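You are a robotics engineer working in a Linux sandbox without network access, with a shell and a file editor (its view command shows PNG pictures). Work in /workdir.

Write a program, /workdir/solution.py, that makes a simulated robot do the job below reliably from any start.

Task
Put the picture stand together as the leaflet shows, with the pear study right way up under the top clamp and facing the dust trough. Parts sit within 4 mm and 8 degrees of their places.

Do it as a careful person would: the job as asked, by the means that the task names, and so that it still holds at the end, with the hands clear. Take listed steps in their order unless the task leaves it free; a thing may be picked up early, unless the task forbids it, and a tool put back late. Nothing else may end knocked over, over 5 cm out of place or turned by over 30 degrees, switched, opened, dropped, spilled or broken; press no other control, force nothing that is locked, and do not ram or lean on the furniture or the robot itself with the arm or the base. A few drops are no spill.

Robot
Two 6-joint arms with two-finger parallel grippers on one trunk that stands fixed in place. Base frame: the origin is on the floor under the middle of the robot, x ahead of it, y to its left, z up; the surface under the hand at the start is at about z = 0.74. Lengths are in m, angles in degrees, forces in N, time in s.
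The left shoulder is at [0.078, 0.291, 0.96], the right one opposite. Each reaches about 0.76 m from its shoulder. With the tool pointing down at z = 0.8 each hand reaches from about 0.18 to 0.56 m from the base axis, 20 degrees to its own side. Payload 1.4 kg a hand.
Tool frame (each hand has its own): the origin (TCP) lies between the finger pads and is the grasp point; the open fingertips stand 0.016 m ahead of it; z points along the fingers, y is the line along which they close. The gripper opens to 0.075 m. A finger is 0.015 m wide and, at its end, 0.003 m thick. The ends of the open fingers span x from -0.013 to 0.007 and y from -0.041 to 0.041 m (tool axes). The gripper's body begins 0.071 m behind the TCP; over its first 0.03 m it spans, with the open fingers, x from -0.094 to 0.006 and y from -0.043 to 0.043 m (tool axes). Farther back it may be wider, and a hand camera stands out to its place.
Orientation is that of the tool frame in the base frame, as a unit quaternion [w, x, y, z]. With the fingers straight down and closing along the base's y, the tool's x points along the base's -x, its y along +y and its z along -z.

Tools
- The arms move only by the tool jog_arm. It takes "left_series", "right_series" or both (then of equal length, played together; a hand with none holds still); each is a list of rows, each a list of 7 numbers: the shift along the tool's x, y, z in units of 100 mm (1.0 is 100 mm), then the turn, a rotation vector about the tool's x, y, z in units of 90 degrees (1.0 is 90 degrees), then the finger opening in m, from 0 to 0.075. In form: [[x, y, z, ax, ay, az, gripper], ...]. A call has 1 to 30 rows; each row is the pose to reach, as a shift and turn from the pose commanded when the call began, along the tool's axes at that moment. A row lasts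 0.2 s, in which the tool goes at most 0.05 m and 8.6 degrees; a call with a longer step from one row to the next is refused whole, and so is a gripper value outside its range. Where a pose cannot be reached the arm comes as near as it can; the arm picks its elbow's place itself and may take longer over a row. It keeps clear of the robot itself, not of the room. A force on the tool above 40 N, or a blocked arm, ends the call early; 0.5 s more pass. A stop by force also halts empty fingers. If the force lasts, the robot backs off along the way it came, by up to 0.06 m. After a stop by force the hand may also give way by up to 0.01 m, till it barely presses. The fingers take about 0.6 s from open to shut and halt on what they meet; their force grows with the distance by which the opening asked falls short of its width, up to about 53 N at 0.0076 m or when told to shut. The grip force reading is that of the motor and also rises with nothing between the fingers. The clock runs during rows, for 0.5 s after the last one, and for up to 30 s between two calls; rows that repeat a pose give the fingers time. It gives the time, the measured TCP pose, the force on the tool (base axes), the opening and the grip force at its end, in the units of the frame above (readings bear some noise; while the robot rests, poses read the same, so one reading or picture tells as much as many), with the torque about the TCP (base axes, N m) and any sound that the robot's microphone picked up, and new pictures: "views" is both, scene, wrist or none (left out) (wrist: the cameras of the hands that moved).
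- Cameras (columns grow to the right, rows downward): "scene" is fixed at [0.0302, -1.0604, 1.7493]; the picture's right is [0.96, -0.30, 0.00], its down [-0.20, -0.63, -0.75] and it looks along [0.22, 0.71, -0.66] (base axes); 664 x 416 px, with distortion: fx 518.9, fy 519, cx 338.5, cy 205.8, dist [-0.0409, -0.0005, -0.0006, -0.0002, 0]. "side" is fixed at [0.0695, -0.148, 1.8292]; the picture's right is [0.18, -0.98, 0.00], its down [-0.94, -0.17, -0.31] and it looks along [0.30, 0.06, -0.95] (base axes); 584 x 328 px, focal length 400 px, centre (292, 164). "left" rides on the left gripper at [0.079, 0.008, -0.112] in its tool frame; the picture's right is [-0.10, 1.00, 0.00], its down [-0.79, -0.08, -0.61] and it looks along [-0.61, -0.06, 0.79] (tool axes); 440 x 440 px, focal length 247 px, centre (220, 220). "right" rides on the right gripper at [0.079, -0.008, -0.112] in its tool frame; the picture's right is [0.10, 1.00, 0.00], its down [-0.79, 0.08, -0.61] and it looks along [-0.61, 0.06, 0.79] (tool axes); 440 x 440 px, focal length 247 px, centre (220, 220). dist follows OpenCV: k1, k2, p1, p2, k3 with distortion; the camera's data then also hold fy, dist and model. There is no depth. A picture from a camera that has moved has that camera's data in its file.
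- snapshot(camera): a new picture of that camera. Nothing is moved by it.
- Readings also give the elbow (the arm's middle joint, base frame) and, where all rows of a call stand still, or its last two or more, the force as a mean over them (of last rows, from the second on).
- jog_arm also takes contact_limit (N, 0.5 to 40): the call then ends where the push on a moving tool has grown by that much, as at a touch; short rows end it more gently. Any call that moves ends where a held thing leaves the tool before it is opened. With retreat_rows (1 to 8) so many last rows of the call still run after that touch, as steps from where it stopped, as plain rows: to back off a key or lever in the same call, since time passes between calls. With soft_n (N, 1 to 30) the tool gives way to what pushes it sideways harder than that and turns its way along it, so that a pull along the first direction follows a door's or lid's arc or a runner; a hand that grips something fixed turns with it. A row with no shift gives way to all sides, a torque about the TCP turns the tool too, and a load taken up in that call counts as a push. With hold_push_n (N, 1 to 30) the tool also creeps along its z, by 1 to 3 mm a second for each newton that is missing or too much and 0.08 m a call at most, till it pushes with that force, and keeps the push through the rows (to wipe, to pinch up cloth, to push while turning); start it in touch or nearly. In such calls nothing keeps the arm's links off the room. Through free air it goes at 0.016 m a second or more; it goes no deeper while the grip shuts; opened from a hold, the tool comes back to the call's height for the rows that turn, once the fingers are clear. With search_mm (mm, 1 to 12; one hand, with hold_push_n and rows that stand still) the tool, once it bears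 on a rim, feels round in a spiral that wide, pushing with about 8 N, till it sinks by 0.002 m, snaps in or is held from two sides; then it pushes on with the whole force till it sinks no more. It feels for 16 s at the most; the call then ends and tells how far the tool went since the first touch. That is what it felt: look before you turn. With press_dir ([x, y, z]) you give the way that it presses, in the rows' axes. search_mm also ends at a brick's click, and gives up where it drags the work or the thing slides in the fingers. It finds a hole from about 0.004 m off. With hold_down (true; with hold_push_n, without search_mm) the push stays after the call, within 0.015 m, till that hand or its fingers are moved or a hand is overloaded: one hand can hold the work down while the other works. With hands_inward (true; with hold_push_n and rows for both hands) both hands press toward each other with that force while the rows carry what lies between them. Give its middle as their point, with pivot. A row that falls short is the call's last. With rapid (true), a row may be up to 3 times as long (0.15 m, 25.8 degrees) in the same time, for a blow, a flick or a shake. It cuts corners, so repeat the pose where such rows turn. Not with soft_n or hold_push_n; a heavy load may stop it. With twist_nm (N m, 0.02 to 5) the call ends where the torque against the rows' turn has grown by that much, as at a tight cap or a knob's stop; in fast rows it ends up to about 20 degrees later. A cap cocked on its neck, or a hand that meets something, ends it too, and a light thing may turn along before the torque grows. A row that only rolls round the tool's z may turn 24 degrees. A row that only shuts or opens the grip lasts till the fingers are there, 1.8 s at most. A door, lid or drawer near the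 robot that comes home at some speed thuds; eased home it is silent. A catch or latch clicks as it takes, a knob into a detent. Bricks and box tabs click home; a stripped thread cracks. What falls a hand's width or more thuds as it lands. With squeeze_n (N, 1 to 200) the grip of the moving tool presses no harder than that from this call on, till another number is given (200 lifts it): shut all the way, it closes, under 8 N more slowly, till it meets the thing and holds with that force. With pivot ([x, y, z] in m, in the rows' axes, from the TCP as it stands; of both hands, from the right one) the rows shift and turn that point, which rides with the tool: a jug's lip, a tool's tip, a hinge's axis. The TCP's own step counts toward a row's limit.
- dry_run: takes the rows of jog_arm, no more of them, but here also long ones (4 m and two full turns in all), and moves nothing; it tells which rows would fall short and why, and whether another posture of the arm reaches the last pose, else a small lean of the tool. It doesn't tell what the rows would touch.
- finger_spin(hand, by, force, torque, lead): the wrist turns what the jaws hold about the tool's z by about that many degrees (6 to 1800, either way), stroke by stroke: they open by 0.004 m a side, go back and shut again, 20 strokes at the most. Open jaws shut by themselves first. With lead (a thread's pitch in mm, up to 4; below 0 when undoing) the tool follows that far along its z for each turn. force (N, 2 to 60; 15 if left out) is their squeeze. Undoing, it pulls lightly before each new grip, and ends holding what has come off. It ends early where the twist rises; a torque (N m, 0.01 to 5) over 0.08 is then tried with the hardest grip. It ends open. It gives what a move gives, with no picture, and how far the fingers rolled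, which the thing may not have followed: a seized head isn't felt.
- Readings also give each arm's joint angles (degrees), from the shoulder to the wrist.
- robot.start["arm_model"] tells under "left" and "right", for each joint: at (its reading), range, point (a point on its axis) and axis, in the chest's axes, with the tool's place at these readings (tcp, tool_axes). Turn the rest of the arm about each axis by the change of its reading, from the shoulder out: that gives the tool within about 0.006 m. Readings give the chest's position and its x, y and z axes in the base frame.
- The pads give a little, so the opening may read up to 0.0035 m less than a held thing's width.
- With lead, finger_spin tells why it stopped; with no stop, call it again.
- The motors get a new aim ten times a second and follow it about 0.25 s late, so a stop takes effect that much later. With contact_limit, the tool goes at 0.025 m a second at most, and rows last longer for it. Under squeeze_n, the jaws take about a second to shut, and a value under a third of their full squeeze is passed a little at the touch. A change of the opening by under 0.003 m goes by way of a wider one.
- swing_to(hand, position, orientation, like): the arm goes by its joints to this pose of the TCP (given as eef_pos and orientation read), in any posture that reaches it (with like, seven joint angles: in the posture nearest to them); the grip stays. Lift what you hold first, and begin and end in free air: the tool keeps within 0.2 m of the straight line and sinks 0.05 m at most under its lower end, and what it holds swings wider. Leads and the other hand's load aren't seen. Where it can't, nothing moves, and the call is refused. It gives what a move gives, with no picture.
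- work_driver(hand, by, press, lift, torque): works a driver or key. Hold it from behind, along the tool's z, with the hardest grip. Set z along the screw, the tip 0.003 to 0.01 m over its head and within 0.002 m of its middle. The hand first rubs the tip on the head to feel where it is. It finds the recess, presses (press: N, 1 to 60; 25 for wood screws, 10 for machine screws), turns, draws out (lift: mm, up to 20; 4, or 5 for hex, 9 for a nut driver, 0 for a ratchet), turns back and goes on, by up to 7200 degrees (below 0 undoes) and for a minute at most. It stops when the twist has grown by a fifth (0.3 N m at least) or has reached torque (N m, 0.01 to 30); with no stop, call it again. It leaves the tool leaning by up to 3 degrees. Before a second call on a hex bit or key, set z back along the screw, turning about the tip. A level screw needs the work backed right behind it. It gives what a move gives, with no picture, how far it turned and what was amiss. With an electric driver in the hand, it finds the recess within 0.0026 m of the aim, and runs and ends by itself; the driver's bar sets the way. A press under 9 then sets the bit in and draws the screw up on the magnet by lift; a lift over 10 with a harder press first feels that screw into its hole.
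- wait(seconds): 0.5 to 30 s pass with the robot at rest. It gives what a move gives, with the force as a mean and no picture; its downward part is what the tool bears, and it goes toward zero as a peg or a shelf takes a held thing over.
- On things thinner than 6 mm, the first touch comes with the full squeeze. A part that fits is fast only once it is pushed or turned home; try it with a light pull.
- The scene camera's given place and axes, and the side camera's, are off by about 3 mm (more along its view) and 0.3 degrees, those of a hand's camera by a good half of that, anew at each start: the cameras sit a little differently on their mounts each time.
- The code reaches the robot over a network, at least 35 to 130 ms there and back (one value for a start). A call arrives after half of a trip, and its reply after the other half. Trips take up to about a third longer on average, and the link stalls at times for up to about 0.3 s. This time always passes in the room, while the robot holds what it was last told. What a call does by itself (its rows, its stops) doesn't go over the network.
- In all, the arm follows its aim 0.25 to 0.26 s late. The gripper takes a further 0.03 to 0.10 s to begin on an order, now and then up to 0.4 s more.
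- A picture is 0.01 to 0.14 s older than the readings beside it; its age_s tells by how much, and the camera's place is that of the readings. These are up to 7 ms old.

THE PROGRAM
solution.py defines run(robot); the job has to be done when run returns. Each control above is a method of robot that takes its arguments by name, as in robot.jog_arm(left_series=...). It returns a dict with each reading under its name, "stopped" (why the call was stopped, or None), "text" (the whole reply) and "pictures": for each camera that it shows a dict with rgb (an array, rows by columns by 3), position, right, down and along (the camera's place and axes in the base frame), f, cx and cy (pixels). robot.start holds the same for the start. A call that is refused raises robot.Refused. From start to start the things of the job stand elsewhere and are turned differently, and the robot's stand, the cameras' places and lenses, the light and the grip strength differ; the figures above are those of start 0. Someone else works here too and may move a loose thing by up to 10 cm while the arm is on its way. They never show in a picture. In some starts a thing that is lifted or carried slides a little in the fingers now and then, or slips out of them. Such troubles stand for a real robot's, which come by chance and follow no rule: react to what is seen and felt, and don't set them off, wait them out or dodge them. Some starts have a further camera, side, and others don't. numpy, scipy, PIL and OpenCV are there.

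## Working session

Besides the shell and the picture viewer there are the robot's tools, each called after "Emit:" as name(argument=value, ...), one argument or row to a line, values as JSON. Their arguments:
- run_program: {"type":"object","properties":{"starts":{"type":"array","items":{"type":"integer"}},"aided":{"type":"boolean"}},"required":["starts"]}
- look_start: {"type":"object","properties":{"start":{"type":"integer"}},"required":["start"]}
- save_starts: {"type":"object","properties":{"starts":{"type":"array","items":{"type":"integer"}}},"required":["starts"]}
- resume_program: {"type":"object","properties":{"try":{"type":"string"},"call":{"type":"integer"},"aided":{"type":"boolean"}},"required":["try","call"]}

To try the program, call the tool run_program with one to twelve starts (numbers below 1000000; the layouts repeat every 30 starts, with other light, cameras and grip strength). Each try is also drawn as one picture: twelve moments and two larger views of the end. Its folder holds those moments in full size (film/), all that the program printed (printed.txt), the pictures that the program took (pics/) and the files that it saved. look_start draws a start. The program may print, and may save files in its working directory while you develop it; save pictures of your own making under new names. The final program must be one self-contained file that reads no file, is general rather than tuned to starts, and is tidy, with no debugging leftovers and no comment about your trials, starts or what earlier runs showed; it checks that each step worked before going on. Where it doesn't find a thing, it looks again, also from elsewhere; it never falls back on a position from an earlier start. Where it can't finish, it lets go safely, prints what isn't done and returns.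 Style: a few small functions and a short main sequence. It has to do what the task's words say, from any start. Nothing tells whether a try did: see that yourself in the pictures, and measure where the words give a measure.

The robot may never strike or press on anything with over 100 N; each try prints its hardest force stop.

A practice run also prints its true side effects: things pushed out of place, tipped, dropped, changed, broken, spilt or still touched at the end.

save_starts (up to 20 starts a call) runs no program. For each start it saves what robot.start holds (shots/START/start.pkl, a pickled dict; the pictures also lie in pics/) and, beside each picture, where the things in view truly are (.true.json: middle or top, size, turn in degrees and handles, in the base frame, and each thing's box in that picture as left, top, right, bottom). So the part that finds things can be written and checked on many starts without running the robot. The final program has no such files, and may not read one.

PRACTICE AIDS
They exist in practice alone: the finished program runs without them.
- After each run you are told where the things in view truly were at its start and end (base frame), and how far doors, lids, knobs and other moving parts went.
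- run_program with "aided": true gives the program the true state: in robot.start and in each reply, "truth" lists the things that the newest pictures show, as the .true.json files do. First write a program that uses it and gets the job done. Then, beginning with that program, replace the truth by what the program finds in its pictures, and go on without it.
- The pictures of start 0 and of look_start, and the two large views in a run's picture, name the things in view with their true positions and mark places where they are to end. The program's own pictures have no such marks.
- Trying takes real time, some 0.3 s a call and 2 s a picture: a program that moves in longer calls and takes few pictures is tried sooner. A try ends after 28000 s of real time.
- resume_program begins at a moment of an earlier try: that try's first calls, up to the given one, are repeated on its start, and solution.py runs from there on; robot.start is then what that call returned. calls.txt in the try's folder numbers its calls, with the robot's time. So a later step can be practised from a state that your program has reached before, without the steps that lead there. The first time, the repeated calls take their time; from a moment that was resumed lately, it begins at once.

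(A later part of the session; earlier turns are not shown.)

```bash
cd /workdir && cat src/p1*.py src/p2*.py
```

```text
"""Puts the picture stand together: uprights, ledge, dust trough, pear study, top clamp.

Box models of the parts are fitted to the edges in the hand cameras' pictures, which gives both
the parts' poses and the hands' true poses. A planner picks hand and grasp for each part and
passes it to the other hand where needed. The free hand watches each fitting from the side.
Poses are 4 x 4 matrices, lengths in m, joint angles in degrees.
"""
from contextlib import suppress
from copy import copy
from itertools import product
from operator import itemgetter

import cv2
import numpy as np
from scipy.linalg import block_diag
from scipy.optimize import linprog
from scipy.spatial.distance import cdist
from scipy.spatial.transform import Rotation

MM, DEG = 0.001, np.pi / 180
X, Y, Z = np.eye(3)
RANDOM = np.random.default_rng(0)
first = itemgetter(0)


class Trouble(Exception):
    """A step did not go as planned."""


# ---------------------------------------------------------------- poses

def twist(v):
    """The pose(s) given by a shift and a rotation vector."""
    v = np.asarray(v, float)
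    T = np.tile(np.eye(4), v.shape[:-1] + (1, 1))
    T[..., :3, 3] = v[..., :3]
    if v[..., 3:].any():
        R = Rotation.from_rotvec(v[..., 3:].reshape(-1, 3)).as_matrix()
        T[..., :3, :3] = R.reshape(v.shape[:-1] + (3, 3))
    return T


def untwist(T):
    return np.concatenate([T[..., :3, 3], Rotation.from_matrix(T[..., :3, :3]).as_rotvec()], -1)


def shift(p):
    return twist(np.concatenate([p, np.zeros_like(p)], -1))


def slide(axis, lengths):
    return shift(np.multiply.outer(lengths, axis))


def turn(axis, degrees):
    v = np.multiply.outer(degrees, axis) * DEG
    return twist(np.concatenate([np.zeros_like(v), v], -1))


def random_poses(low, high, count):
    return twist(np.c_[RANDOM.uniform(low, high, (count, 3)), Rotation.random(count, RANDOM).as_rotvec()])


def inv(T):
    return np.linalg.inv(T)


def rotate(T, vectors):
    return vectors @ np.swapaxes(T[..., :3, :3], -1, -2)


def apply(T, points):
    return rotate(T, points) + T[..., None, :3, 3]


def norm(v):
    return np.sqrt(np.einsum("...i,...i", v, v))


def unit(v):
    return v / (norm(v)[..., None] + 1e-12)


def apart(A, B):
    """Distance and angle (degrees) between poses."""
    v = untwist(inv(A) @ B)
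    return norm(v[..., :3]), norm(v[..., 3:]) / DEG


def spread(mm, degrees):
    """Standard deviations of a pose, along and about its three axes."""
    return np.r_[np.ones(3) * mm * MM, np.ones(3) * degrees * DEG]


# ---------------------------------------------------------------- shapes of the things

def box(x0, x1, y0, y1, z0, z1):
    return np.array([[x0, y0, z0], [x1, y1, z1]]) * MM


def posts(x, ys, side, z0, z1):
    return [box(x - side / 2, x + side / 2, y - side / 2, y + side / 2, z0, z1) for y in ys]


def carve(solid, hole):
    """The boxes that are left of one box when another is cut out of it."""
    if (np.minimum(solid[1], hole[1]) <= np.maximum(solid[0], hole[0])).any():
        return [solid]
    solid, pieces = solid.copy(), []
    for axis, end in product((1, 0, 2), (0, 1)):
        if solid[0, axis] < hole[end, axis] < solid[1, axis]:
            pieces.append(solid.copy())
            pieces[-1][1 - end, axis] = solid[end, axis] = hole[end, axis]
    return pieces


def box_distance(boxes, points):
    return np.min([norm(points - np.clip(points, low, high)) for low, high in boxes], 0)


def box_crossed(boxes, eyes, points):
    eyes, slope = eyes[..., None, :], 1 / (points - eyes + 1e-12)[..., None, :]
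    a, b = (boxes[:, 0] - eyes) * slope, (boxes[:, 1] - eyes) * slope
    near, far = np.minimum(a, b).max(-1), np.maximum(a, b).min(-1)
    return ((near < far) & (near < 1) & (far > 0)).any(-1)


class Shape:
    """A solid made of boxes, with points strewn along its edges and the ways up in which it may lie."""

    def __init__(self, solids, holes=(), rests=turn(Y, [0, 180, 90, 270]), bevel=0):
        for hole in holes:
            solids = [piece for solid in solids for piece in carve(solid, hole)]
        self.boxes, self.rests = np.array(solids), rests
        self.bounds = np.array([self.boxes[:, 0].min(0), self.boxes[:, 1].max(0)])
        self.corners = np.array(list(product(*self.bounds.T)))
        points, axis, steps = self.box_edges()
        axes = np.eye(3)
        quarters = np.array([a * axes[axis - 1] + b * axes[axis - 2] for a in (-1, 1) for b in (-1, 1)])
        filled = box_distance(self.boxes, points + 0.1 * MM * quarters) == 0
        edge = filled.sum(0) % 2 == 1
        self.points, self.along = points[edge], (axes[axis] * steps)[edge]
        self.outward = -(quarters * filled[..., None]).sum(0)[edge]
        self.bevels = bevel * MM * (np.isclose(self.points[:, None], self.bounds).sum((1, 2)) == 2)

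    def body(self):
        """Random points in the solid, many of them on its outside."""
        points = np.clip(RANDOM.uniform(*self.bounds + [[-0.01], [0.01]], (2000, 3)), *self.bounds)
        return points[box_distance(self.boxes, points) == 0]

    def laid(self, twists):
        """Poses with the middle at given places and tilts, lying any way up and round."""
        headings, rests = turn(Z, RANDOM.uniform(0, 360, len(twists))), RANDOM.choice(self.rests, len(twists))
        return twist(twists) @ headings @ rests @ shift(-self.bounds.mean(0))

    def lowest(self, poses):
        return apply(poses, self.corners)[..., 2].min(-1)

    def box_edges(self):
        rows = []
        for bounds, axis in product(self.boxes, range(3)):
            low, high = bounds[:, axis]
            step = 12 * MM if high - low > 0.28 else 4 * MM
            values = list(bounds.T)
            values[axis] = np.arange(np.ceil((low + MM) / step), (high - MM) / step) * step
            rows += product(*values, [axis], [step])
        rows = np.unique(np.round(rows, 6), axis=0)
        return rows[:, :3], rows[:, 3].astype(int), rows[:, 4:]


# Sizes in mm. In each shape x runs from the stand's front to its back and z is up.
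BOARD = Shape([box(-150, 150, -380, 380, -10, 0), box(60, 100, -365, -165, 0, 22)]
              + posts(105, (220, 310), 35.6, 0, 30)
              + [box(x - 30, x + 30, y - 4.5, y + 4.5, 0, z) for x, z in ((-100, 8), (0, 18)) for y in (180, 340)],
              posts(105, (220, 310), 20.4, 4, 30) + [box(76.5, 83.5, -357, -173, 4, 22)])
FOOT = Shape([box(-75, 75, -125, 125, 0, 22)] + posts(30, (-85, 85), 35, 22, 58),
             posts(30, (-85, 85), 18.8, 22, 58) + [box(-59.3, -16.7, -91.2, 91.2, 16, 22)], turn(Y, [0]))
UPRIGHT = Shape(posts(0, (0,), 18, -30, 190), rests=turn(X, [90, 0]), bevel=0.8)
LEDGE = Shape([box(-25, 25, -108, 108, -10, 10)],
              posts(9, (-85, 85), 19, -10, 10) + [box(-16, -10, -91.2, 91.2, 2, 10)], bevel=1)
TROUGH = Shape([box(-20, 20, -90, 90, -11, 11)], [box(-18, 18, -88, 88, -9, 11)], bevel=1)
STUDY = Shape([box(-2.5, 2.5, -90, 90, -65, 65)], rests=turn(Y, [90]))
CLAMP = Shape([box(-25, 25, -108, 108, 0, 14), box(-25, -1, -55, 55, -12, 0)], posts(9, (-85, 85), 19, 0, 14), bevel=1)
TABLE = Shape([box(195, 1000, -1000, 1000, 700, 740)])
TRUNK = Shape([box(-300, 150, -445, 445, 805, 835), box(-300, 120, -445, 445, 700, 805)]
              + posts(60, (-300, 300), 90, 835, 930) + posts(-60, (0,), 100, 835, 1700))
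LEAFLET = Shape([box(0, 100, -310, 270, 0, 320)])
TABLE_TOP, BOARD_TOP = 0.74, 0.75


class Thing:
    """A shape with a pose, which rides on its parent: another thing, a hand or nothing."""

    def __init__(self, name, shape, parent=None, at=None):
        self.name, self.shape, self.parent = name, shape, parent
        self.local = None if at is None else shift(np.array(at) * MM)

    @property
    def pose(self):
        return self.parent.pose @ self.local if self.parent else self.local

    @property
    def pivot(self):
        """The frame about which the thing is apt to shift: the fingers if it is held."""
        return self.parent.pose if self.held else self.pose

    @property
    def held(self):
        return isinstance(self.parent, Arm)

    def put(self, pose, parent=None):
        self.parent, self.local = parent, inv(parent.pose) @ pose if parent else pose

    def nudge(self, v):
        self.put(self.pivot @ twist(v) @ inv(self.pivot) @ self.pose, self.parent)

    def chain(self):
        return [self] + (self.parent.chain() if self.parent else [])

    def distance(self, points):
        points = apply(inv(self.pose), points)
        distance = box_distance(self.shape.bounds[None], points)
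        near = distance < 0.07
        distance[near] = box_distance(self.shape.boxes, points[near])
        return distance

    def hides(self, eyes, points):
        eyes, points = np.broadcast_arrays(apply(inv(self.pose), eyes), apply(inv(self.pose), points))
        hidden = box_crossed(self.shape.bounds[None], eyes, points)
        hidden[hidden] = box_crossed(self.shape.boxes, eyes[hidden], points[hidden])
        return hidden


PEDESTAL = Thing("pedestal", Shape([box(-300, 168, -450, 450, 795, 853)]), at=0 * Z)  # as the cameras see it
```

```bash
cd /workdir && cat src/p3*.py
```

```text
# ---------------------------------------------------------------- the arms

UPPER_ARM, FOREARM, FOREARM_BEND, WRIST, SHOULDER_OUT = 0.264, 0.2523, 13.76, 0.074, 0.02
WRIST_TO_TOOL = np.array([0.044, 0.0, 0.1663])
# Degrees by which a moving joint trails its aim: in any case, and per m of the hand's lever.
FRICTION, LEVER_FRICTION = np.array([0.3, -0.1, 0, 0.5, 0.6, 0.55]), 2.7
STIFFNESS = np.array([80, 80, 80, 10, 10, 10]) * DEG  # N m per degree
WIDE_OPEN, NO_LOAD = 0.075, (0 * Z, 0 * Z)
# Standard deviations of what lies between readings and truth. Per joint: offset, sag under the
# hand's weight, gain and play; last the shifts of the shoulder and of the camera.
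ARM_ERRORS = np.array([[3, 3, 3, 4, 2.5, 2.5], [1, 1, 1, 8, 8, 1], [0.006] * 6,
                       [0.12, 0.1, 0.1, 0.2, 0.25, 0.2], np.array([25, 25, 5, 1.5, 1.5, 1.5]) * MM])
FINGER = [(0.016, -0.005, 0.003), (0.004, -0.013, 0.005), (-0.008, -0.023, 0.007), (-0.024, -0.036, 0.013),
          (-0.04, -0.052, 0.02), (-0.06, -0.092, 0.0245)]  # sections: z, x of the back edge, thickness
HAND_BALLS = np.array([(x, y, -0.084, 0.024) for x in (-0.008, -0.044, -0.08) for y in (-0.027, 0, 0.027)]
                      + [(-0.044, 0, z, 0.037) for z in (-0.115, -0.145, -0.175)]
                      + [(x, 0, -0.125, 0.014) for x in (0.005, 0.03, 0.055)] + [(0.087, 0, -0.123, 0.026)])
LINK_BALLS = [np.array([(0, 0, z, 0.05) for z in (0.14, 0.2, 0.264)]),
              np.array([(-0.03, 0, 0.06, 0.05), (-0.02, 0, 0.12, 0.045), (-0.01, 0, 0.18, 0.045), (0, 0, 0.25, 0.048)]),
              np.array([(-0.058, 0, 0.074, 0.048), (-0.03, 0, 0.03, 0.04)])]


def hand_balls(opening):
    """Balls (x, y, z, radius) that fill a hand, in its tool frame."""
    fingers = [(x, side * thick / 2, min(z, 0.0145), thick / 2) for z, back, thick in FINGER
               for x in np.linspace(back + thick / 2, 0.008 - thick / 2, 3) for side in (-1, 1)]
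    outward = np.vstack([np.sign(fingers) * [0, 0.5, 0, 0], 0 * HAND_BALLS])
    return np.vstack([fingers, HAND_BALLS]) + np.multiply.outer(opening, outward)


def ball_gap(points, radii, others, other_radii):
    """The least gap between two sets of balls; the first set may come in many poses."""
    chunks = np.array_split(points.reshape(-1, 3), points.size // 6000 + 1)
    gaps = np.concatenate([(cdist(chunk, others) - other_radii).min(1) for chunk in chunks])
    return (gaps.reshape(points.shape[:-1]) - radii).min(-1)


def arm_balls(links, opening):
    """Centres and radii of balls that fill a whole arm."""
    centres = [apply(link, balls[..., :3]) for link, balls in zip(links, LINK_BALLS + [hand_balls(opening)])]
    return np.concatenate(centres, -2), np.vstack(LINK_BALLS + [hand_balls(0)])[:, 3]


def leeway(links, opening, other_links):
    """The room that is left before the robot, going by its readings, refuses to come nearer to itself."""
    (centres, radii), others = arm_balls(links, opening), arm_balls(other_links, 0)[0]
    margins, big = np.r_[np.full(7, 0.028), 0.005, 0.005, np.full(len(radii) - 9, -0.008)], radii > 0.02
    return np.minimum((box_distance(TRUNK.boxes, centres) - radii - np.maximum(margins, 0.022)).min(-1),
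                      ball_gap(centres[..., big, :], (radii + margins)[big], others[big], (radii + margins)[big]))


class Linkage:
    """An arm's kinematics, with a running estimate of how it differs from its readings."""

    def __init__(self, name, start):
        model = start["arm_model"][name]
        self.sign = -1 if name == "left" else 1
        self.base = np.add(start["chest position"], model["point"][0][:2] + model["point"][1][2:])
        self.limits = np.delete(model["range"], 2, 0).T
        self.errors, self.doubt = np.zeros((5, 6)), np.diag(ARM_ERRORS.ravel() ** 2)

    def links(self, q):
        """Frames of the upper arm, forearm, wrist and tool."""
        q = np.moveaxis(q, -1, 0)
        upper = shift(self.base) @ turn(Z, self.sign * q[0]) @ slide(X, SHOULDER_OUT) @ turn(Y, q[1])
        fore = upper @ slide(Z, UPPER_ARM) @ turn(Y, q[2] - FOREARM_BEND)
        wrist = fore @ slide(Z, FOREARM) @ turn(Y, q[3] + FOREARM_BEND)
        hand = wrist @ slide(Z, WRIST) @ turn(X, self.sign * (q[4] - 90)) @ turn(Z, self.sign * q[5])
        return upper, fore, wrist, hand @ shift(WRIST_TO_TOOL)

    def solve(self, T):
        """Joint angles for tool pose(s), and the reach that is left to spare."""
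        R = T[..., :3, :3]
        x, y, z = np.moveaxis(T[..., :3, 3] - R @ WRIST_TO_TOOL - self.base, -1, 0)
        yaw = np.arctan2(y, x)
        out, side, up = np.moveaxis(turn(Z, -yaw / DEG)[..., :3, :3] @ R, (-2, -1), (0, 1))
        pitch = np.arctan2(out[2], up[2]) % (2 * np.pi)
        r, h = np.hypot(x, y) - SHOULDER_OUT - WRIST * np.sin(pitch), z - WRIST * np.cos(pitch)
        bend = np.arccos(np.clip((r * r + h * h - UPPER_ARM ** 2 - FOREARM ** 2) / (2 * UPPER_ARM * FOREARM), -1, 1))
        shoulder = np.arctan2(r, h) - np.arctan2(FOREARM * np.sin(bend), UPPER_ARM + FOREARM * np.cos(bend))
        elbow = bend + FOREARM_BEND * DEG
        q = [self.sign * yaw, shoulder, elbow, pitch - shoulder - elbow,
             np.arccos(np.clip(self.sign * side[2], -1, 1)), self.sign * np.arctan2(side[0], side[1])]
        return np.stack(q, -1) / DEG, UPPER_ARM + FOREARM - np.hypot(r, h)

    def jacobian(self, q):
        """The tool's motion in its own frame for one degree of each joint."""
        return untwist(inv(self.links(q)[3]) @ self.links(q + 0.01 * np.eye(6))[3]).T / 0.01

    def error_terms(self, q):
        """How much of its offset, sag, gain and play shows in each joint at these angles."""
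        upper, fore, wrist, tool = self.links(q)
        weight, levers = apply(tool, HAND_BALLS[9:10, :3])[..., 0, :], np.zeros_like(q)
        for joint, frame in enumerate((upper, fore, wrist, wrist @ slide(Z, WRIST) @ turn(Z, 90)), 1):
            levers[..., joint] = np.cross(frame[..., :3, 1], weight - frame[..., :3, 3])[..., 2]
        return np.stack([np.ones_like(q), levers, q - self.limits.mean(0), np.ones_like(q)], -2)

    def joint_errors(self, q):
        return (self.error_terms(q) * self.errors[:4]).sum(-2)

    def true_links(self, q):
        links = [shift(self.errors[4, :3]) @ link for link in self.links(q + self.joint_errors(q))]
        return links[:3] + [links[3] @ shift(self.errors[4, 3:])]

    def reach(self, T):
        """The readings at which the tool is truly at pose(s) T, and the margin to the arm's limits."""
        q, spare = self.solve(shift(-self.errors[4, :3]) @ T @ shift(-self.errors[4, 3:]))
        q = q - self.joint_errors(q)
        margins = np.minimum(q - self.limits[0], self.limits[1] - q) - [0, 0, 0, 0, 12, 0]
        return q, np.minimum(margins.min(-1), np.minimum(spare / MM, q[..., 2] - FOREARM_BEND - 10))

    def error_effects(self, q):
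        """The tool's motion for one unit of each of the arm's errors."""
        J, tool = self.jacobian(q + self.joint_errors(q)), self.true_links(q)[3]
        shifts = np.vstack([np.hstack([tool[:3, :3].T, np.eye(3)]), np.zeros((3, 6))])
        return np.hstack([J * terms for terms in self.error_terms(q)] + [shifts])

    def tool_doubt(self, q):
        effects = self.error_effects(q)
        return effects @ self.doubt @ effects.T + np.diag(spread(0.1, 0.03) ** 2)

    def learn(self, q, seen, seen_doubt):
        """Kalman update from the tool's pose as the camera has found it."""
        before = self.tool_doubt(q)
        gain = self.doubt @ self.error_effects(q).T @ inv(before)
        for _ in range(2):
            self.errors += (gain @ untwist(inv(self.true_links(q)[3]) @ seen)).reshape(5, 6)
        self.doubt -= gain @ (before - seen_doubt) @ gain.T

    def forget_play(self, travel):
        keep = np.ones((5, 6))
        keep[3] = 0.95 * np.exp(-travel / 4)
        self.errors *= keep
        self.doubt = self.doubt * np.outer(keep, keep) + np.diag(((1 - keep ** 2) * ARM_ERRORS ** 2).ravel())


class Eye:
    """A camera; `pose` is that of the frame which carries it."""

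    def __init__(self, name, picture, carrier=None):
        camera = shift(picture["position"])
        camera[:3, :3] = Rotation.from_matrix(np.c_[picture["right"], picture["down"], picture["along"]]).as_matrix()
        self.name, self.pose = name, camera if carrier is None else carrier
        self.mount, self.size = inv(self.pose) @ camera, picture["rgb"].shape[:2]
        self.focal, self.centre = picture["f"], np.array([picture["cx"], picture["cy"]]) - 0.5

    @property
    def camera(self):
        return self.pose @ self.mount

    @property
    def pivot(self):
        return self.pose

    def nudge(self, v):
        self.pose = self.pose @ twist(v)

    def chain(self):
        return [self]

    def pose_doubt(self):
        return np.diag(spread(4, 0.4) ** 2)

    def pixels(self, points):
        """Where points of the camera's frame show in its picture."""
        return points[..., :2] / np.maximum(points[..., 2:], MM) * self.focal + self.centre

    def field(self):
        return np.ones(self.size, np.uint8)


class Arm(Linkage, Eye):
    """Moves one arm; `q` are its readings and `pose` is where its tool truly is."""

    def __init__(self, robot, name, pair):
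        Linkage.__init__(self, name, robot.start)
        self.robot, self.name, self.pair, self.grip = robot, name, pair, WIDE_OPEN
        self.trim, self.load = np.zeros(6), NO_LOAD
        self.restart(robot.start)
        Eye.__init__(self, name, robot.start["pictures"][name], self.pose)

    def pose_doubt(self):
        return self.tool_doubt(self.q)

    def bulk(self):
        return arm_balls(self.true_links(self.q), self.opening)

    def field(self):
        """The pixels of the hand's camera that its own gripper leaves free."""
        field, sections = super().field(), zip(FINGER, FINGER[1:] + [(-0.074, -0.094, 0.0245)])
        hulls = [[(x, side * (self.opening / 2 + y), z) for z, back, thick in pair for x in (0.008, back) for y in (0, thick)]
                 for pair in sections for side in (-1, 1)]
        for hull in hulls + [list(product((0.008, -0.094), (-0.043, 0.043), (-0.063, -0.125)))]:
            outline = self.pixels(apply(inv(self.mount), np.array(hull)))
            cv2.fillConvexPoly(field, cv2.convexHull(outline.round().astype(np.int32)), 0)
        return field

    def read(self, reply):
        rotation = Rotation.from_quat(np.roll(reply[self.name + "_orientation"], -1))
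        self.q = self.solve(twist(np.r_[reply[self.name + "_eef_pos"], rotation.as_rotvec()]))[0]
        self.opening = reply[self.name + "_gripper_width"]
        self.pose = self.true_links(self.q)[3]

    def restart(self, reply):
        """Takes the measured pose as the commanded one, as the robot does at first and after a stop."""
        self.read(reply)
        self.aim, self.lean = self.links(self.q)[3], np.zeros(6)

    def send(self, aims):
        """Plays poses as rows, cutting steps that are too long for a row."""
        poses = [self.aim]
        for aim in aims:
            step = untwist(inv(poses[-1]) @ aim)
            count = int(max(norm(step[:3]) / 0.047, norm(step[3:]) / (8.2 * DEG))) + 1
            poses += list(poses[-1] @ twist(np.outer(np.arange(1, count + 1) / count, step)))
        poses = np.array(poses[1:])
        while len(poses):
            within_half_turn = np.cumprod(apart(self.aim, poses[:30])[1] < 165).sum()
            (batch, poses), before = np.split(poses, [within_half_turn]), self.q
            rows = np.c_[untwist(inv(self.aim) @ batch) / spread(100, 90), np.full(len(batch), self.grip)]
            series = {self.name + "_series": rows.tolist()}
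            if "would fall short" in self.robot.dry_run(**series)["text"]:
                log("SOUND  ", self.robot.dry_run(**series)["text"].split("(", 1)[1], self.solve(batch[-1])[0])  # DEV
                raise Trouble(f"the {self.name} arm may not go there")
            reply = self.robot.jog_arm(**series)
            self.read(reply)
            self.forget_play(np.abs(self.q - before))
            self.aim = batch[-1]
            if reply["stopped"] or "out of reach" in reply["text"]:
                for arm in self.pair if reply["stopped"] else [self]:
                    arm.restart(reply)
                raise Trouble(reply["stopped"] or f"the {self.name} arm fell short")

    def lead(self, q, force, at):
        """By how many degrees the aims must lead the soft joints for a force (N) at a point of the tool."""
        J = self.jacobian(q).T / DEG
        return rotate(self.links(q)[3], J[:, :3] + np.cross(J[:, 3:], at)) @ force / STIFFNESS

    def follow(self, path, push=0 * Z, at=0 * Z):
        """Goes through joint angles, making up for friction and load; a point of the tool may push."""
        aims, last = [], self.q
        for q, force in zip(path, np.broadcast_to(push, (len(path), 3))):
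            self.lean, last = np.clip(self.lean + (q - last) / 0.25, -1, 1), q
            friction = FRICTION + LEVER_FRICTION * np.abs(self.error_terms(q)[1])
            aims.append(q + self.lean * friction + self.trim + self.lead(q, force, at) + self.lead(q, *self.load))
        self.send(self.links(np.clip(aims + aims[-1:], self.limits[0] + 0.3, self.limits[1] - 0.3))[3])

    def glide(self, goal, pace=0.012, **options):
        """Goes straight to a pose, by `pace` m a row."""
        step = untwist(inv(self.pose) @ goal)
        count = int(max(norm(step[:3]), 0.2 * norm(step[3:])) / pace) + 1
        path, margin = self.reach(self.pose @ twist(np.outer(np.arange(1, count + 1) / count, step)))
        if margin.min() < -3 or np.abs(np.diff(np.vstack([self.q, path]), axis=0)).max() > 30:
            raise Trouble("a straight move is out of reach")
        self.follow(path, **options)

    def settle(self, goal, within=1.5 * MM, points=np.zeros((1, 3)), tries=4):
        """Glides to a pose through free air and trims until points of the tool frame are there."""
        for _ in range(tries):
            self.glide(goal)
            if norm(apply(goal, points) - apply(self.pose, points)).max() < within:
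                return
            self.trim = np.clip(self.trim + 0.4 * (self.reach(goal)[0] - self.q), -3, 3)

    def relax(self):
        """Stays where it is without pressing on anything."""
        self.lean, self.trim = np.zeros((2, 6))
        self.follow([self.q])

        self.grip = opening
        self.send([self.aim])
```

```bash
cd /workdir && cat src/p4*.py
```

```text
# ---------------------------------------------------------------- seeing

SPOTS = np.mgrid[0.14:0.68:4 * MM, -0.76:0.6:4 * MM, BOARD_TOP + 0.02:1][..., 0].transpose(1, 2, 0)
HEADINGS = turn(Z, np.arange(0, 180, 5))


def lookup(image, uv, *layer):
    index = np.clip(uv + 0.5, 0, np.array(image.shape[:-3:-1]) - 1).astype(int)
    return image[(*layer, index[..., 1], index[..., 0])]


def open_field(eye, arms):
    """The pixels of a camera that no arm covers."""
    field = eye.field()
    for centres, radii in (arm.bulk() for arm in arms if arm is not eye):
        for centre, radius in zip(apply(inv(eye.camera), centres), radii):
            if centre[2] > 0.4 * norm(centre):
                cv2.circle(field, eye.pixels(centre).astype(int).tolist(), int(radius / centre[2] * eye.focal), 0, -1)
    return cv2.erode(field, np.ones((9, 9), np.uint8), borderValue=0) > 0


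class View:
    """A picture from a camera, taken where it is now."""

    def __init__(self, eye, arms, picture):
        self.eye, self.field, self.ignored = eye, open_field(eye, arms), []
        self.rgb = picture["rgb"].astype(np.float32)
        if "dist" in picture:
            lens = np.c_[np.eye(3, 2) * eye.focal, np.r_[eye.centre, 1]]
            self.rgb = cv2.undistort(self.rgb, lens, np.array(picture["dist"], float))
        smooth = cv2.GaussianBlur(self.rgb, (0, 0), 0.7)
        dx, dy = cv2.Sobel(smooth, -1, 1, 0) / 8, cv2.Sobel(smooth, -1, 0, 1) / 8
        cosine, sine = (dx * dx - dy * dy).sum(-1), (2 * dx * dy).sum(-1)
        contrast = np.sqrt(np.hypot(cosine, sine)) / (smooth.mean(-1) + 40)
        strength, angle = np.clip((contrast - 0.015) / (contrast + 0.04), 0, 1), np.arctan2(sine, cosine)
        layers = [strength * self.field * np.exp(4 * np.cos(angle - k * np.pi / 6) - 4) for k in range(12)]
        self.edges = {0: (255 * np.array(layers)).astype(np.uint8)}

    def agreement(self, poses, points, along, blur):
        """How well edge points lie on like-running edges, for each of their poses in the world."""
        if blur not in self.edges:
            disc = cv2.getStructuringElement(cv2.MORPH_ELLIPSE, (blur | 1, blur | 1))
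            layers = np.array([cv2.GaussianBlur(cv2.dilate(layer, disc), (0, 0), 0.5 * blur) for layer in self.edges[0]])
            self.edges[blur] = ((layers - layers.mean(0)) * self.field).astype(np.int16)
        poses = (inv(self.eye.camera) @ poses).astype(np.float32)
        points, along = apply(poses, points.astype(np.float32)), rotate(poses, along.astype(np.float32))
        run = along[..., :2] * points[..., 2:] - points[..., :2] * along[..., 2:]
        layer = np.round(np.arctan2(run[..., 0], -run[..., 1]) * 12 / np.pi).astype(int) % 12
        return lookup(self.edges[blur], self.eye.pixels(points), layer) / 255

    def outline(self, thing, things):
        """The thing's edge points that should show, and their directions, in the world."""
        shape, pose, camera = thing.shape, thing.pose, self.eye.camera
        points = apply(pose, shape.points + 0.2 * MM * shape.outward)
        uv, onward = self.eye.pixels(apply(inv(camera), np.array([points, points + rotate(pose, shape.along)])))
        spaced, far_enough = norm(onward - uv) > 2.5 * ranks(len(uv)), norm(points - camera[:3, 3]) > 0.065
        shown = np.flatnonzero(lookup(self.field, uv) & spaced & far_enough)
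        for other in things + [PEDESTAL]:
            shown = shown[~other.hides(camera[:3, 3], points[shown])]
        across = unit(np.cross(shape.points - (inv(pose) @ camera)[:3, 3], shape.along))
        inset = shape.bevels * np.abs((across * shape.outward).sum(1) ** 2 - 1) / 2
        return apply(pose, shape.points - inset[:, None] * shape.outward)[shown], rotate(pose, shape.along[shown])

    def without(self, things):
        """The same view with the things' edges blanked out."""
        view, field = copy(self), self.field.astype(np.uint8)
        for points, along in (self.outline(thing, things) for thing in things):
            ends = self.eye.pixels(apply(inv(self.eye.camera), np.stack([points - 0.7 * along, points + 0.7 * along], 1)))
            cv2.polylines(field, list(ends.round().astype(np.int32)), False, 0, 3)
        view.field, view.edges = field > 0, {0: self.edges[0] * field}
        return view

    def face_colours(self, study):
        """Rows of height, red, green and blue for spots that show on the study's front."""
        spots = np.mgrid[-2.5:-2, -80:81:4, -48:49:4].reshape(3, -1).T * MM
        uv = self.eye.pixels(apply(inv(self.eye.camera) @ study.pose, spots))
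        facing = unit(spots - (inv(study.pose) @ self.eye.camera)[:3, 3])[:, 0] > 0.2
        return np.c_[spots[:, 2], lookup(self.rgb.transpose(2, 0, 1), uv, slice(3)).T][lookup(self.field, uv) & facing]

    def open_spots(self, things):
        """Which spots over the table show, and in front of none of the things."""
        eye, uv = self.eye.camera[:3, 3], self.eye.pixels(apply(inv(self.eye.camera), SPOTS))
        ground = eye + (SPOTS - eye) * (eye[2] - BOARD_TOP - MM) / (eye[2] - SPOTS[..., 2:])
        return lookup(self.field, uv) & ~np.any([thing.hides(eye, ground) for thing in things + [PEDESTAL]], 0)

    def misses(self, points, along, reach):
        """Per edge point: pixels to the nearest edge, its weight, and pixels per m of motion."""
        camera = self.eye.camera
        points, along = apply(inv(camera), points), rotate(inv(camera), along)
        run = unit(along[:, :2] * points[:, 2:] - points[:, :2] * along[:, 2:])
        across, steps = run[:, ::-1] * [-1, 1], np.arange(-reach - 1, reach + 1.1, 0.5)
        line = self.eye.pixels(points)[:, None] + steps[:, None] * across[:, None]
        colours = sum(cv2.remap(self.rgb, (line + k * run[:, None]).astype(np.float32), None, cv2.INTER_CUBIC)
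                      for k in (-1, 0, 1)) / 3
        light = colours[:, 1:-1].mean(-1) + 40
        change = light ** 0.7 * norm(colours[:, 2:] - colours[:, :-2])  # light bleeds over into the dark
        before, here, after = change[:, :-2], change[:, 1:-1], change[:, 2:]
        peak = (here >= before) & (here > after) & lookup(self.field, line[:, 2:-2])
        contrast = peak * here / light[:, 1:-1] ** 1.7
        offsets = steps[2:-2] + 0.25 * peak * (before - after) / np.minimum(before - 2 * here + after, -1e-6)
        best = np.arange(len(points)), (contrast / (contrast + 0.15) * np.exp(-(offsets / reach) ** 2)).argmax(1)
        weight = np.clip((contrast[best] - 0.025) / 0.06, 0, 1) / (1 + (3 * offsets[best] / reach) ** 2)
        slope = np.c_[across, -(across * points[:, :2]).sum(1) / points[:, 2]] * self.eye.focal / points[:, 2:]
        return offsets[best], weight, rotate(camera, slope)


def search(score, doubt, blurs, count=500):
    """Narrows a random cloud of small motions down to the one that scores best."""
    root, kept, width = np.linalg.cholesky(doubt), np.zeros((1, 6)), 1.3
    for blur in blurs:
        picks = kept[RANDOM.integers(len(kept), size=(3, count))]
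        cloud = np.vstack([kept, picks[0] + 0.5 * (picks[1] - picks[2]) + width * RANDOM.normal(size=(count, 6))]).clip(-4, 4)
        merit = score(twist(cloud @ root.T), blur) - 0.002 * (cloud ** 2).sum(1)
        kept, width = cloud[np.argsort(-merit)[:25]], width * 0.45
    return root @ kept[0]


def ranks(count):
    """Numbers from 0 to 1 by which a row of points can be thinned out evenly."""
    return np.arange(count) * 0.618034 % 1


def thinned(points, along, count):
    some = np.argsort((ranks(len(points)) + RANDOM.random()) % 1)[:count]
    return points[some], along[some]


def align_eye(view, things, landmarks):
    """Roughly corrects a camera's pose, so that things at known places fit its picture."""
    eye, outlines = view.eye, [view.outline(thing, things) for thing in landmarks]
    points, along = thinned(*map(np.vstack, zip(*outlines)), 200)
    doubt, tool = eye.pose_doubt(), eye.pose
    blurs, count = ((14, 10, 8, 6, 4, 2, 2), 1500) if doubt[3:, 3:].trace() > (1.5 * DEG) ** 2 else ((4, 2, 2), 200)
    if len(points) > 60:
        eye.nudge(search(lambda moves, blur: view.agreement(tool @ inv(tool @ moves), points, along, blur).mean(-1),
                         doubt, blurs, count))


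def align_thing(views, things, thing, slack):
    """Roughly corrects a thing's pose, within its slack."""
    outlines = [(view, *thinned(*view.outline(thing, things), 120)) for view in views]
    outlines, pivot = [outline for outline in outlines if len(outline[1]) > 20], thing.pivot

    def score(moves, blur):
        return np.mean([view.agreement(pivot @ moves @ inv(pivot), *edges, blur).mean(-1) for view, *edges in outlines], 0)

    if outlines:
        thing.nudge(search(score, np.diag(slack ** 2), (8, 6, 4, 2, 2, 0)))


def refine(views, things, priors, fitted=None):
    """Fits hands and things, each drawn to a prior pose as far as its doubt says; gives the doubts left."""
    slots = {node: slice(6 * k, 6 * k + 6) for k, node in enumerate(priors)}
    moved = np.hstack([untwist(inv(node.pivot) @ node.pose @ inv(pose) @ node.pivot) for node, (pose, _) in priors.items()])
    prior = inv(block_diag(*(doubt for _, doubt in priors.values())))
    outlines = [(view, thing, inv(thing.pose), *view.outline(thing, things))
                for view in views for thing in fitted or things if thing not in view.ignored]
    for reach in (4, 3, 2.5, 2, 1.5, 1.5):
        normal, pull = prior.copy(), -prior @ moved
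        for view, thing, undo, points, along in (outline for outline in outlines if len(outline[3])):
            points, along = apply(thing.pose @ undo, points), rotate(thing.pose @ undo, along)
            offsets, weight, slope = view.misses(points, along, reach)
            J = np.zeros((len(points), len(moved)))
            for node, sign in [(view.eye, -1)] + [(node, 1) for node in thing.chain()]:
                if node in slots:
                    back = inv(node.pivot)
                    J[:, slots[node]] += sign * np.c_[rotate(back, slope), np.cross(apply(back, points), rotate(back, slope))]
            normal += J.T @ (J * weight[:, None])
            pull += J.T @ (weight * offsets)
        step = np.linalg.solve(normal, pull)
        moved += step
        for node, slot in slots.items():
            node.nudge(step[slot])
    return {node: inv(normal)[slot, slot] for node, slot in slots.items()}


def edge_weights(views, things, subjects):
    """For each of the subjects' edge points that should show: how well a picture bears it out, and its direction."""
    outlines = [(view, *view.outline(thing, things)) for view in views for thing in subjects]
    rows = np.vstack([np.c_[view.misses(points, along, 2.5)[1], unit(along)] for view, points, along in outlines if len(points)]
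                     + [np.zeros((15, 4))])
    return rows[:, 0], rows[:, 1:]


def support(views, things, subjects):
    return edge_weights(views, things, subjects)[0].mean()


def presence(views, things, subjects):
    """Like support, but for the direction of edges that fares worst: a bar may have moved along itself."""
    weights, along = edge_weights(views, things, subjects)
    runs = rotate(inv(subjects[0].pose), along) ** 2
    return min(weights.mean(), *(weights @ runs + 6) / (runs.sum(0) + 10))


def match(views, things, thing, guess, slack):
    """Fits a thing from a guess; gives how much of its outline then shows, what share, and its pose."""
    thing.put(guess, thing.parent)
    align_thing(views, things, thing, slack)
    refine(views, things, {thing: (guess, np.diag(slack ** 2))}, [thing])
    weights = edge_weights(views, things, [thing])[0]
    return (weights - 0.45).sum(), weights.mean(), thing.pose


def distinct(poses, count):
    """The first few poses that are neither alike nor alike but for half a turn."""
    found = []
    while len(poses) and len(found) < count:
        found.append(poses[0])
        distance, angle = apart(poses[0], poses)
        poses = poses[(distance > 0.06) | (np.abs(angle - 90) < 70)]
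    return found


def likeliest(view, poses, points, along):
    """The poses, best first, in which edge points agree best with a picture."""
    for sample, kept in ((80, 8000), (400, 4000)):
        edges = thinned(points, along, sample)
        merit = np.hstack([view.agreement(some, *edges, 4).mean(-1) for some in np.array_split(poses, 10)])
        poses = poses[np.argsort(-merit)[:kept]]
    return poses


def stray_edges(views, things):
    """For each heading, a map of the level edges that none of the things accounts for."""
    seen = np.array([view.open_spots(things) for view in views])
    return [sum(seen * [view.agreement(np.eye(4), SPOTS, heading[None, :3, 1], 4) for view in views]) / (sum(seen) + 1)
            for heading in HEADINGS]


def sightings(edges, corners):
    """Likely places and headings on the table for a box with these corners: all four sides must show."""
    half, merits = np.ptp(corners, axis=0) / 2, []
    for k, heading in enumerate(HEADINGS):
        around = rotate(inv(heading), SPOTS[:75, :75] - SPOTS[37, 37])
        sides = [cv2.filter2D(edges[k - axis * len(edges) // 2], -1, side / side.sum(), borderType=cv2.BORDER_CONSTANT)
                 for axis, sign in product((0, 1), (-1, 1))
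                 for side in [(np.abs(around) < half + 2 * MM).all(-1) & (sign * around[..., axis] > half[axis] - 2 * MM)]]
        merits.append(np.mean(sides, 0) + np.min(sides, 0))
    heading, row, column = np.unravel_index(np.argsort(-np.array(merits), None)[:20000], np.shape(merits))
    return distinct(shift(SPOTS[row, column]) @ HEADINGS[heading], 5)


def dropped(shape, pose, things):
    """The pose in which a shape would come to lie on the things if it were let fall from this one."""
    body = rotate(pose, shape.body())
    levels = np.arange(TABLE_TOP, TABLE_TOP + 0.07, 2 * MM)[:, None]
    columns = (body + pose[:3, 3]) * (X + Y) + levels[..., None] * Z
    ground = np.max([np.where(thing.distance(columns) < 0.9 * MM, levels, TABLE_TOP) for thing in things], (0, 1))
    rise = np.c_[np.ones(len(body)), body[:, 1], -body[:, 0]]
    height, *tilt = linprog(rise.mean(0), -rise, body[:, 2] - ground, bounds=[(0, 1), (-0.5, 0.5), (-0.5, 0.5)]).x
    return twist(np.r_[pose[:2, 3], height, tilt, 0]) @ shift(-pose[:3, 3]) @ pose


def match_lying(views, things, thing, rest, spot, roll=None):
    """Fits a thing that lies at a spot either way round: as it would come to rest, or else rolled by an angle."""
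    guesses = spot @ shift(RANDOM.normal(0, [2 * MM, 6 * MM, 0])) @ turn(Y, roll or 0) @ turn(Z, [0, 180]) @ rest
    if roll is None:
        guesses = [dropped(thing.shape, guess, things) for guess in guesses]
    twin, slack = copy(thing), spread(*np.abs([(4, 6, 1.2), (0.8, 3, 2)] @ rest[:3, :3]))
    score, _, pose = max((match(views, things + [twin], twin, guess, slack) for guess in guesses), key=first)
    return score, thing, rest, pose @ inv(rest)


def tumbled(views, shape, place):
    """The likeliest pose of a shape that has fallen near a place and may lean on anything."""
    sizes = np.ptp(shape.bounds, axis=0)
    poses = shape.laid(RANDOM.normal(np.r_[place, 0 * Z], spread((30, 30, 0), (20, 20, 0)), (8000, 6)))
    for blur in (10, 8, 6, 4, 4, 2, 2):
        lowest = shape.lowest(poses)
        poses = slide(Z, np.clip(lowest, TABLE_TOP, BOARD_TOP) - lowest) @ poses
        edges = thinned(shape.points, shape.along, 400 // blur)
        best = poses[np.argsort(-sum(view.agreement(poses, *edges, blur).mean(-1) for view in views))[:10 * blur]]
        steps = RANDOM.normal(0, blur * spread(0.3 + 12 * sizes, 0.3 + 12 * sizes), (15, len(best), 6))
        poses = np.vstack(best @ twist(steps * np.linspace(0, 1, 15)[:, None, None]))
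    return best[0]


def picture_turn(height, red, green, blue):
    """The half turn, if any, that puts the yellow-green pears in front and the light cloth below them."""
    if min((height > 0.02).sum(), (height < -0.02).sum()) < 120:
        return None
    yellow, light = (green - blue) / (green + blue + 10), red + green + blue
    log("picture", len(height), round(np.ptp(np.percentile(yellow, [30, 95])), 2), round(np.corrcoef(height, light)[0, 1], 2))  # DEV
    if np.ptp(np.percentile(yellow, [30, 95])) < 0.12:
        return turn(Z, 180)
    return turn(X, 180) if np.corrcoef(height, light)[0, 1] > 0 else None
```

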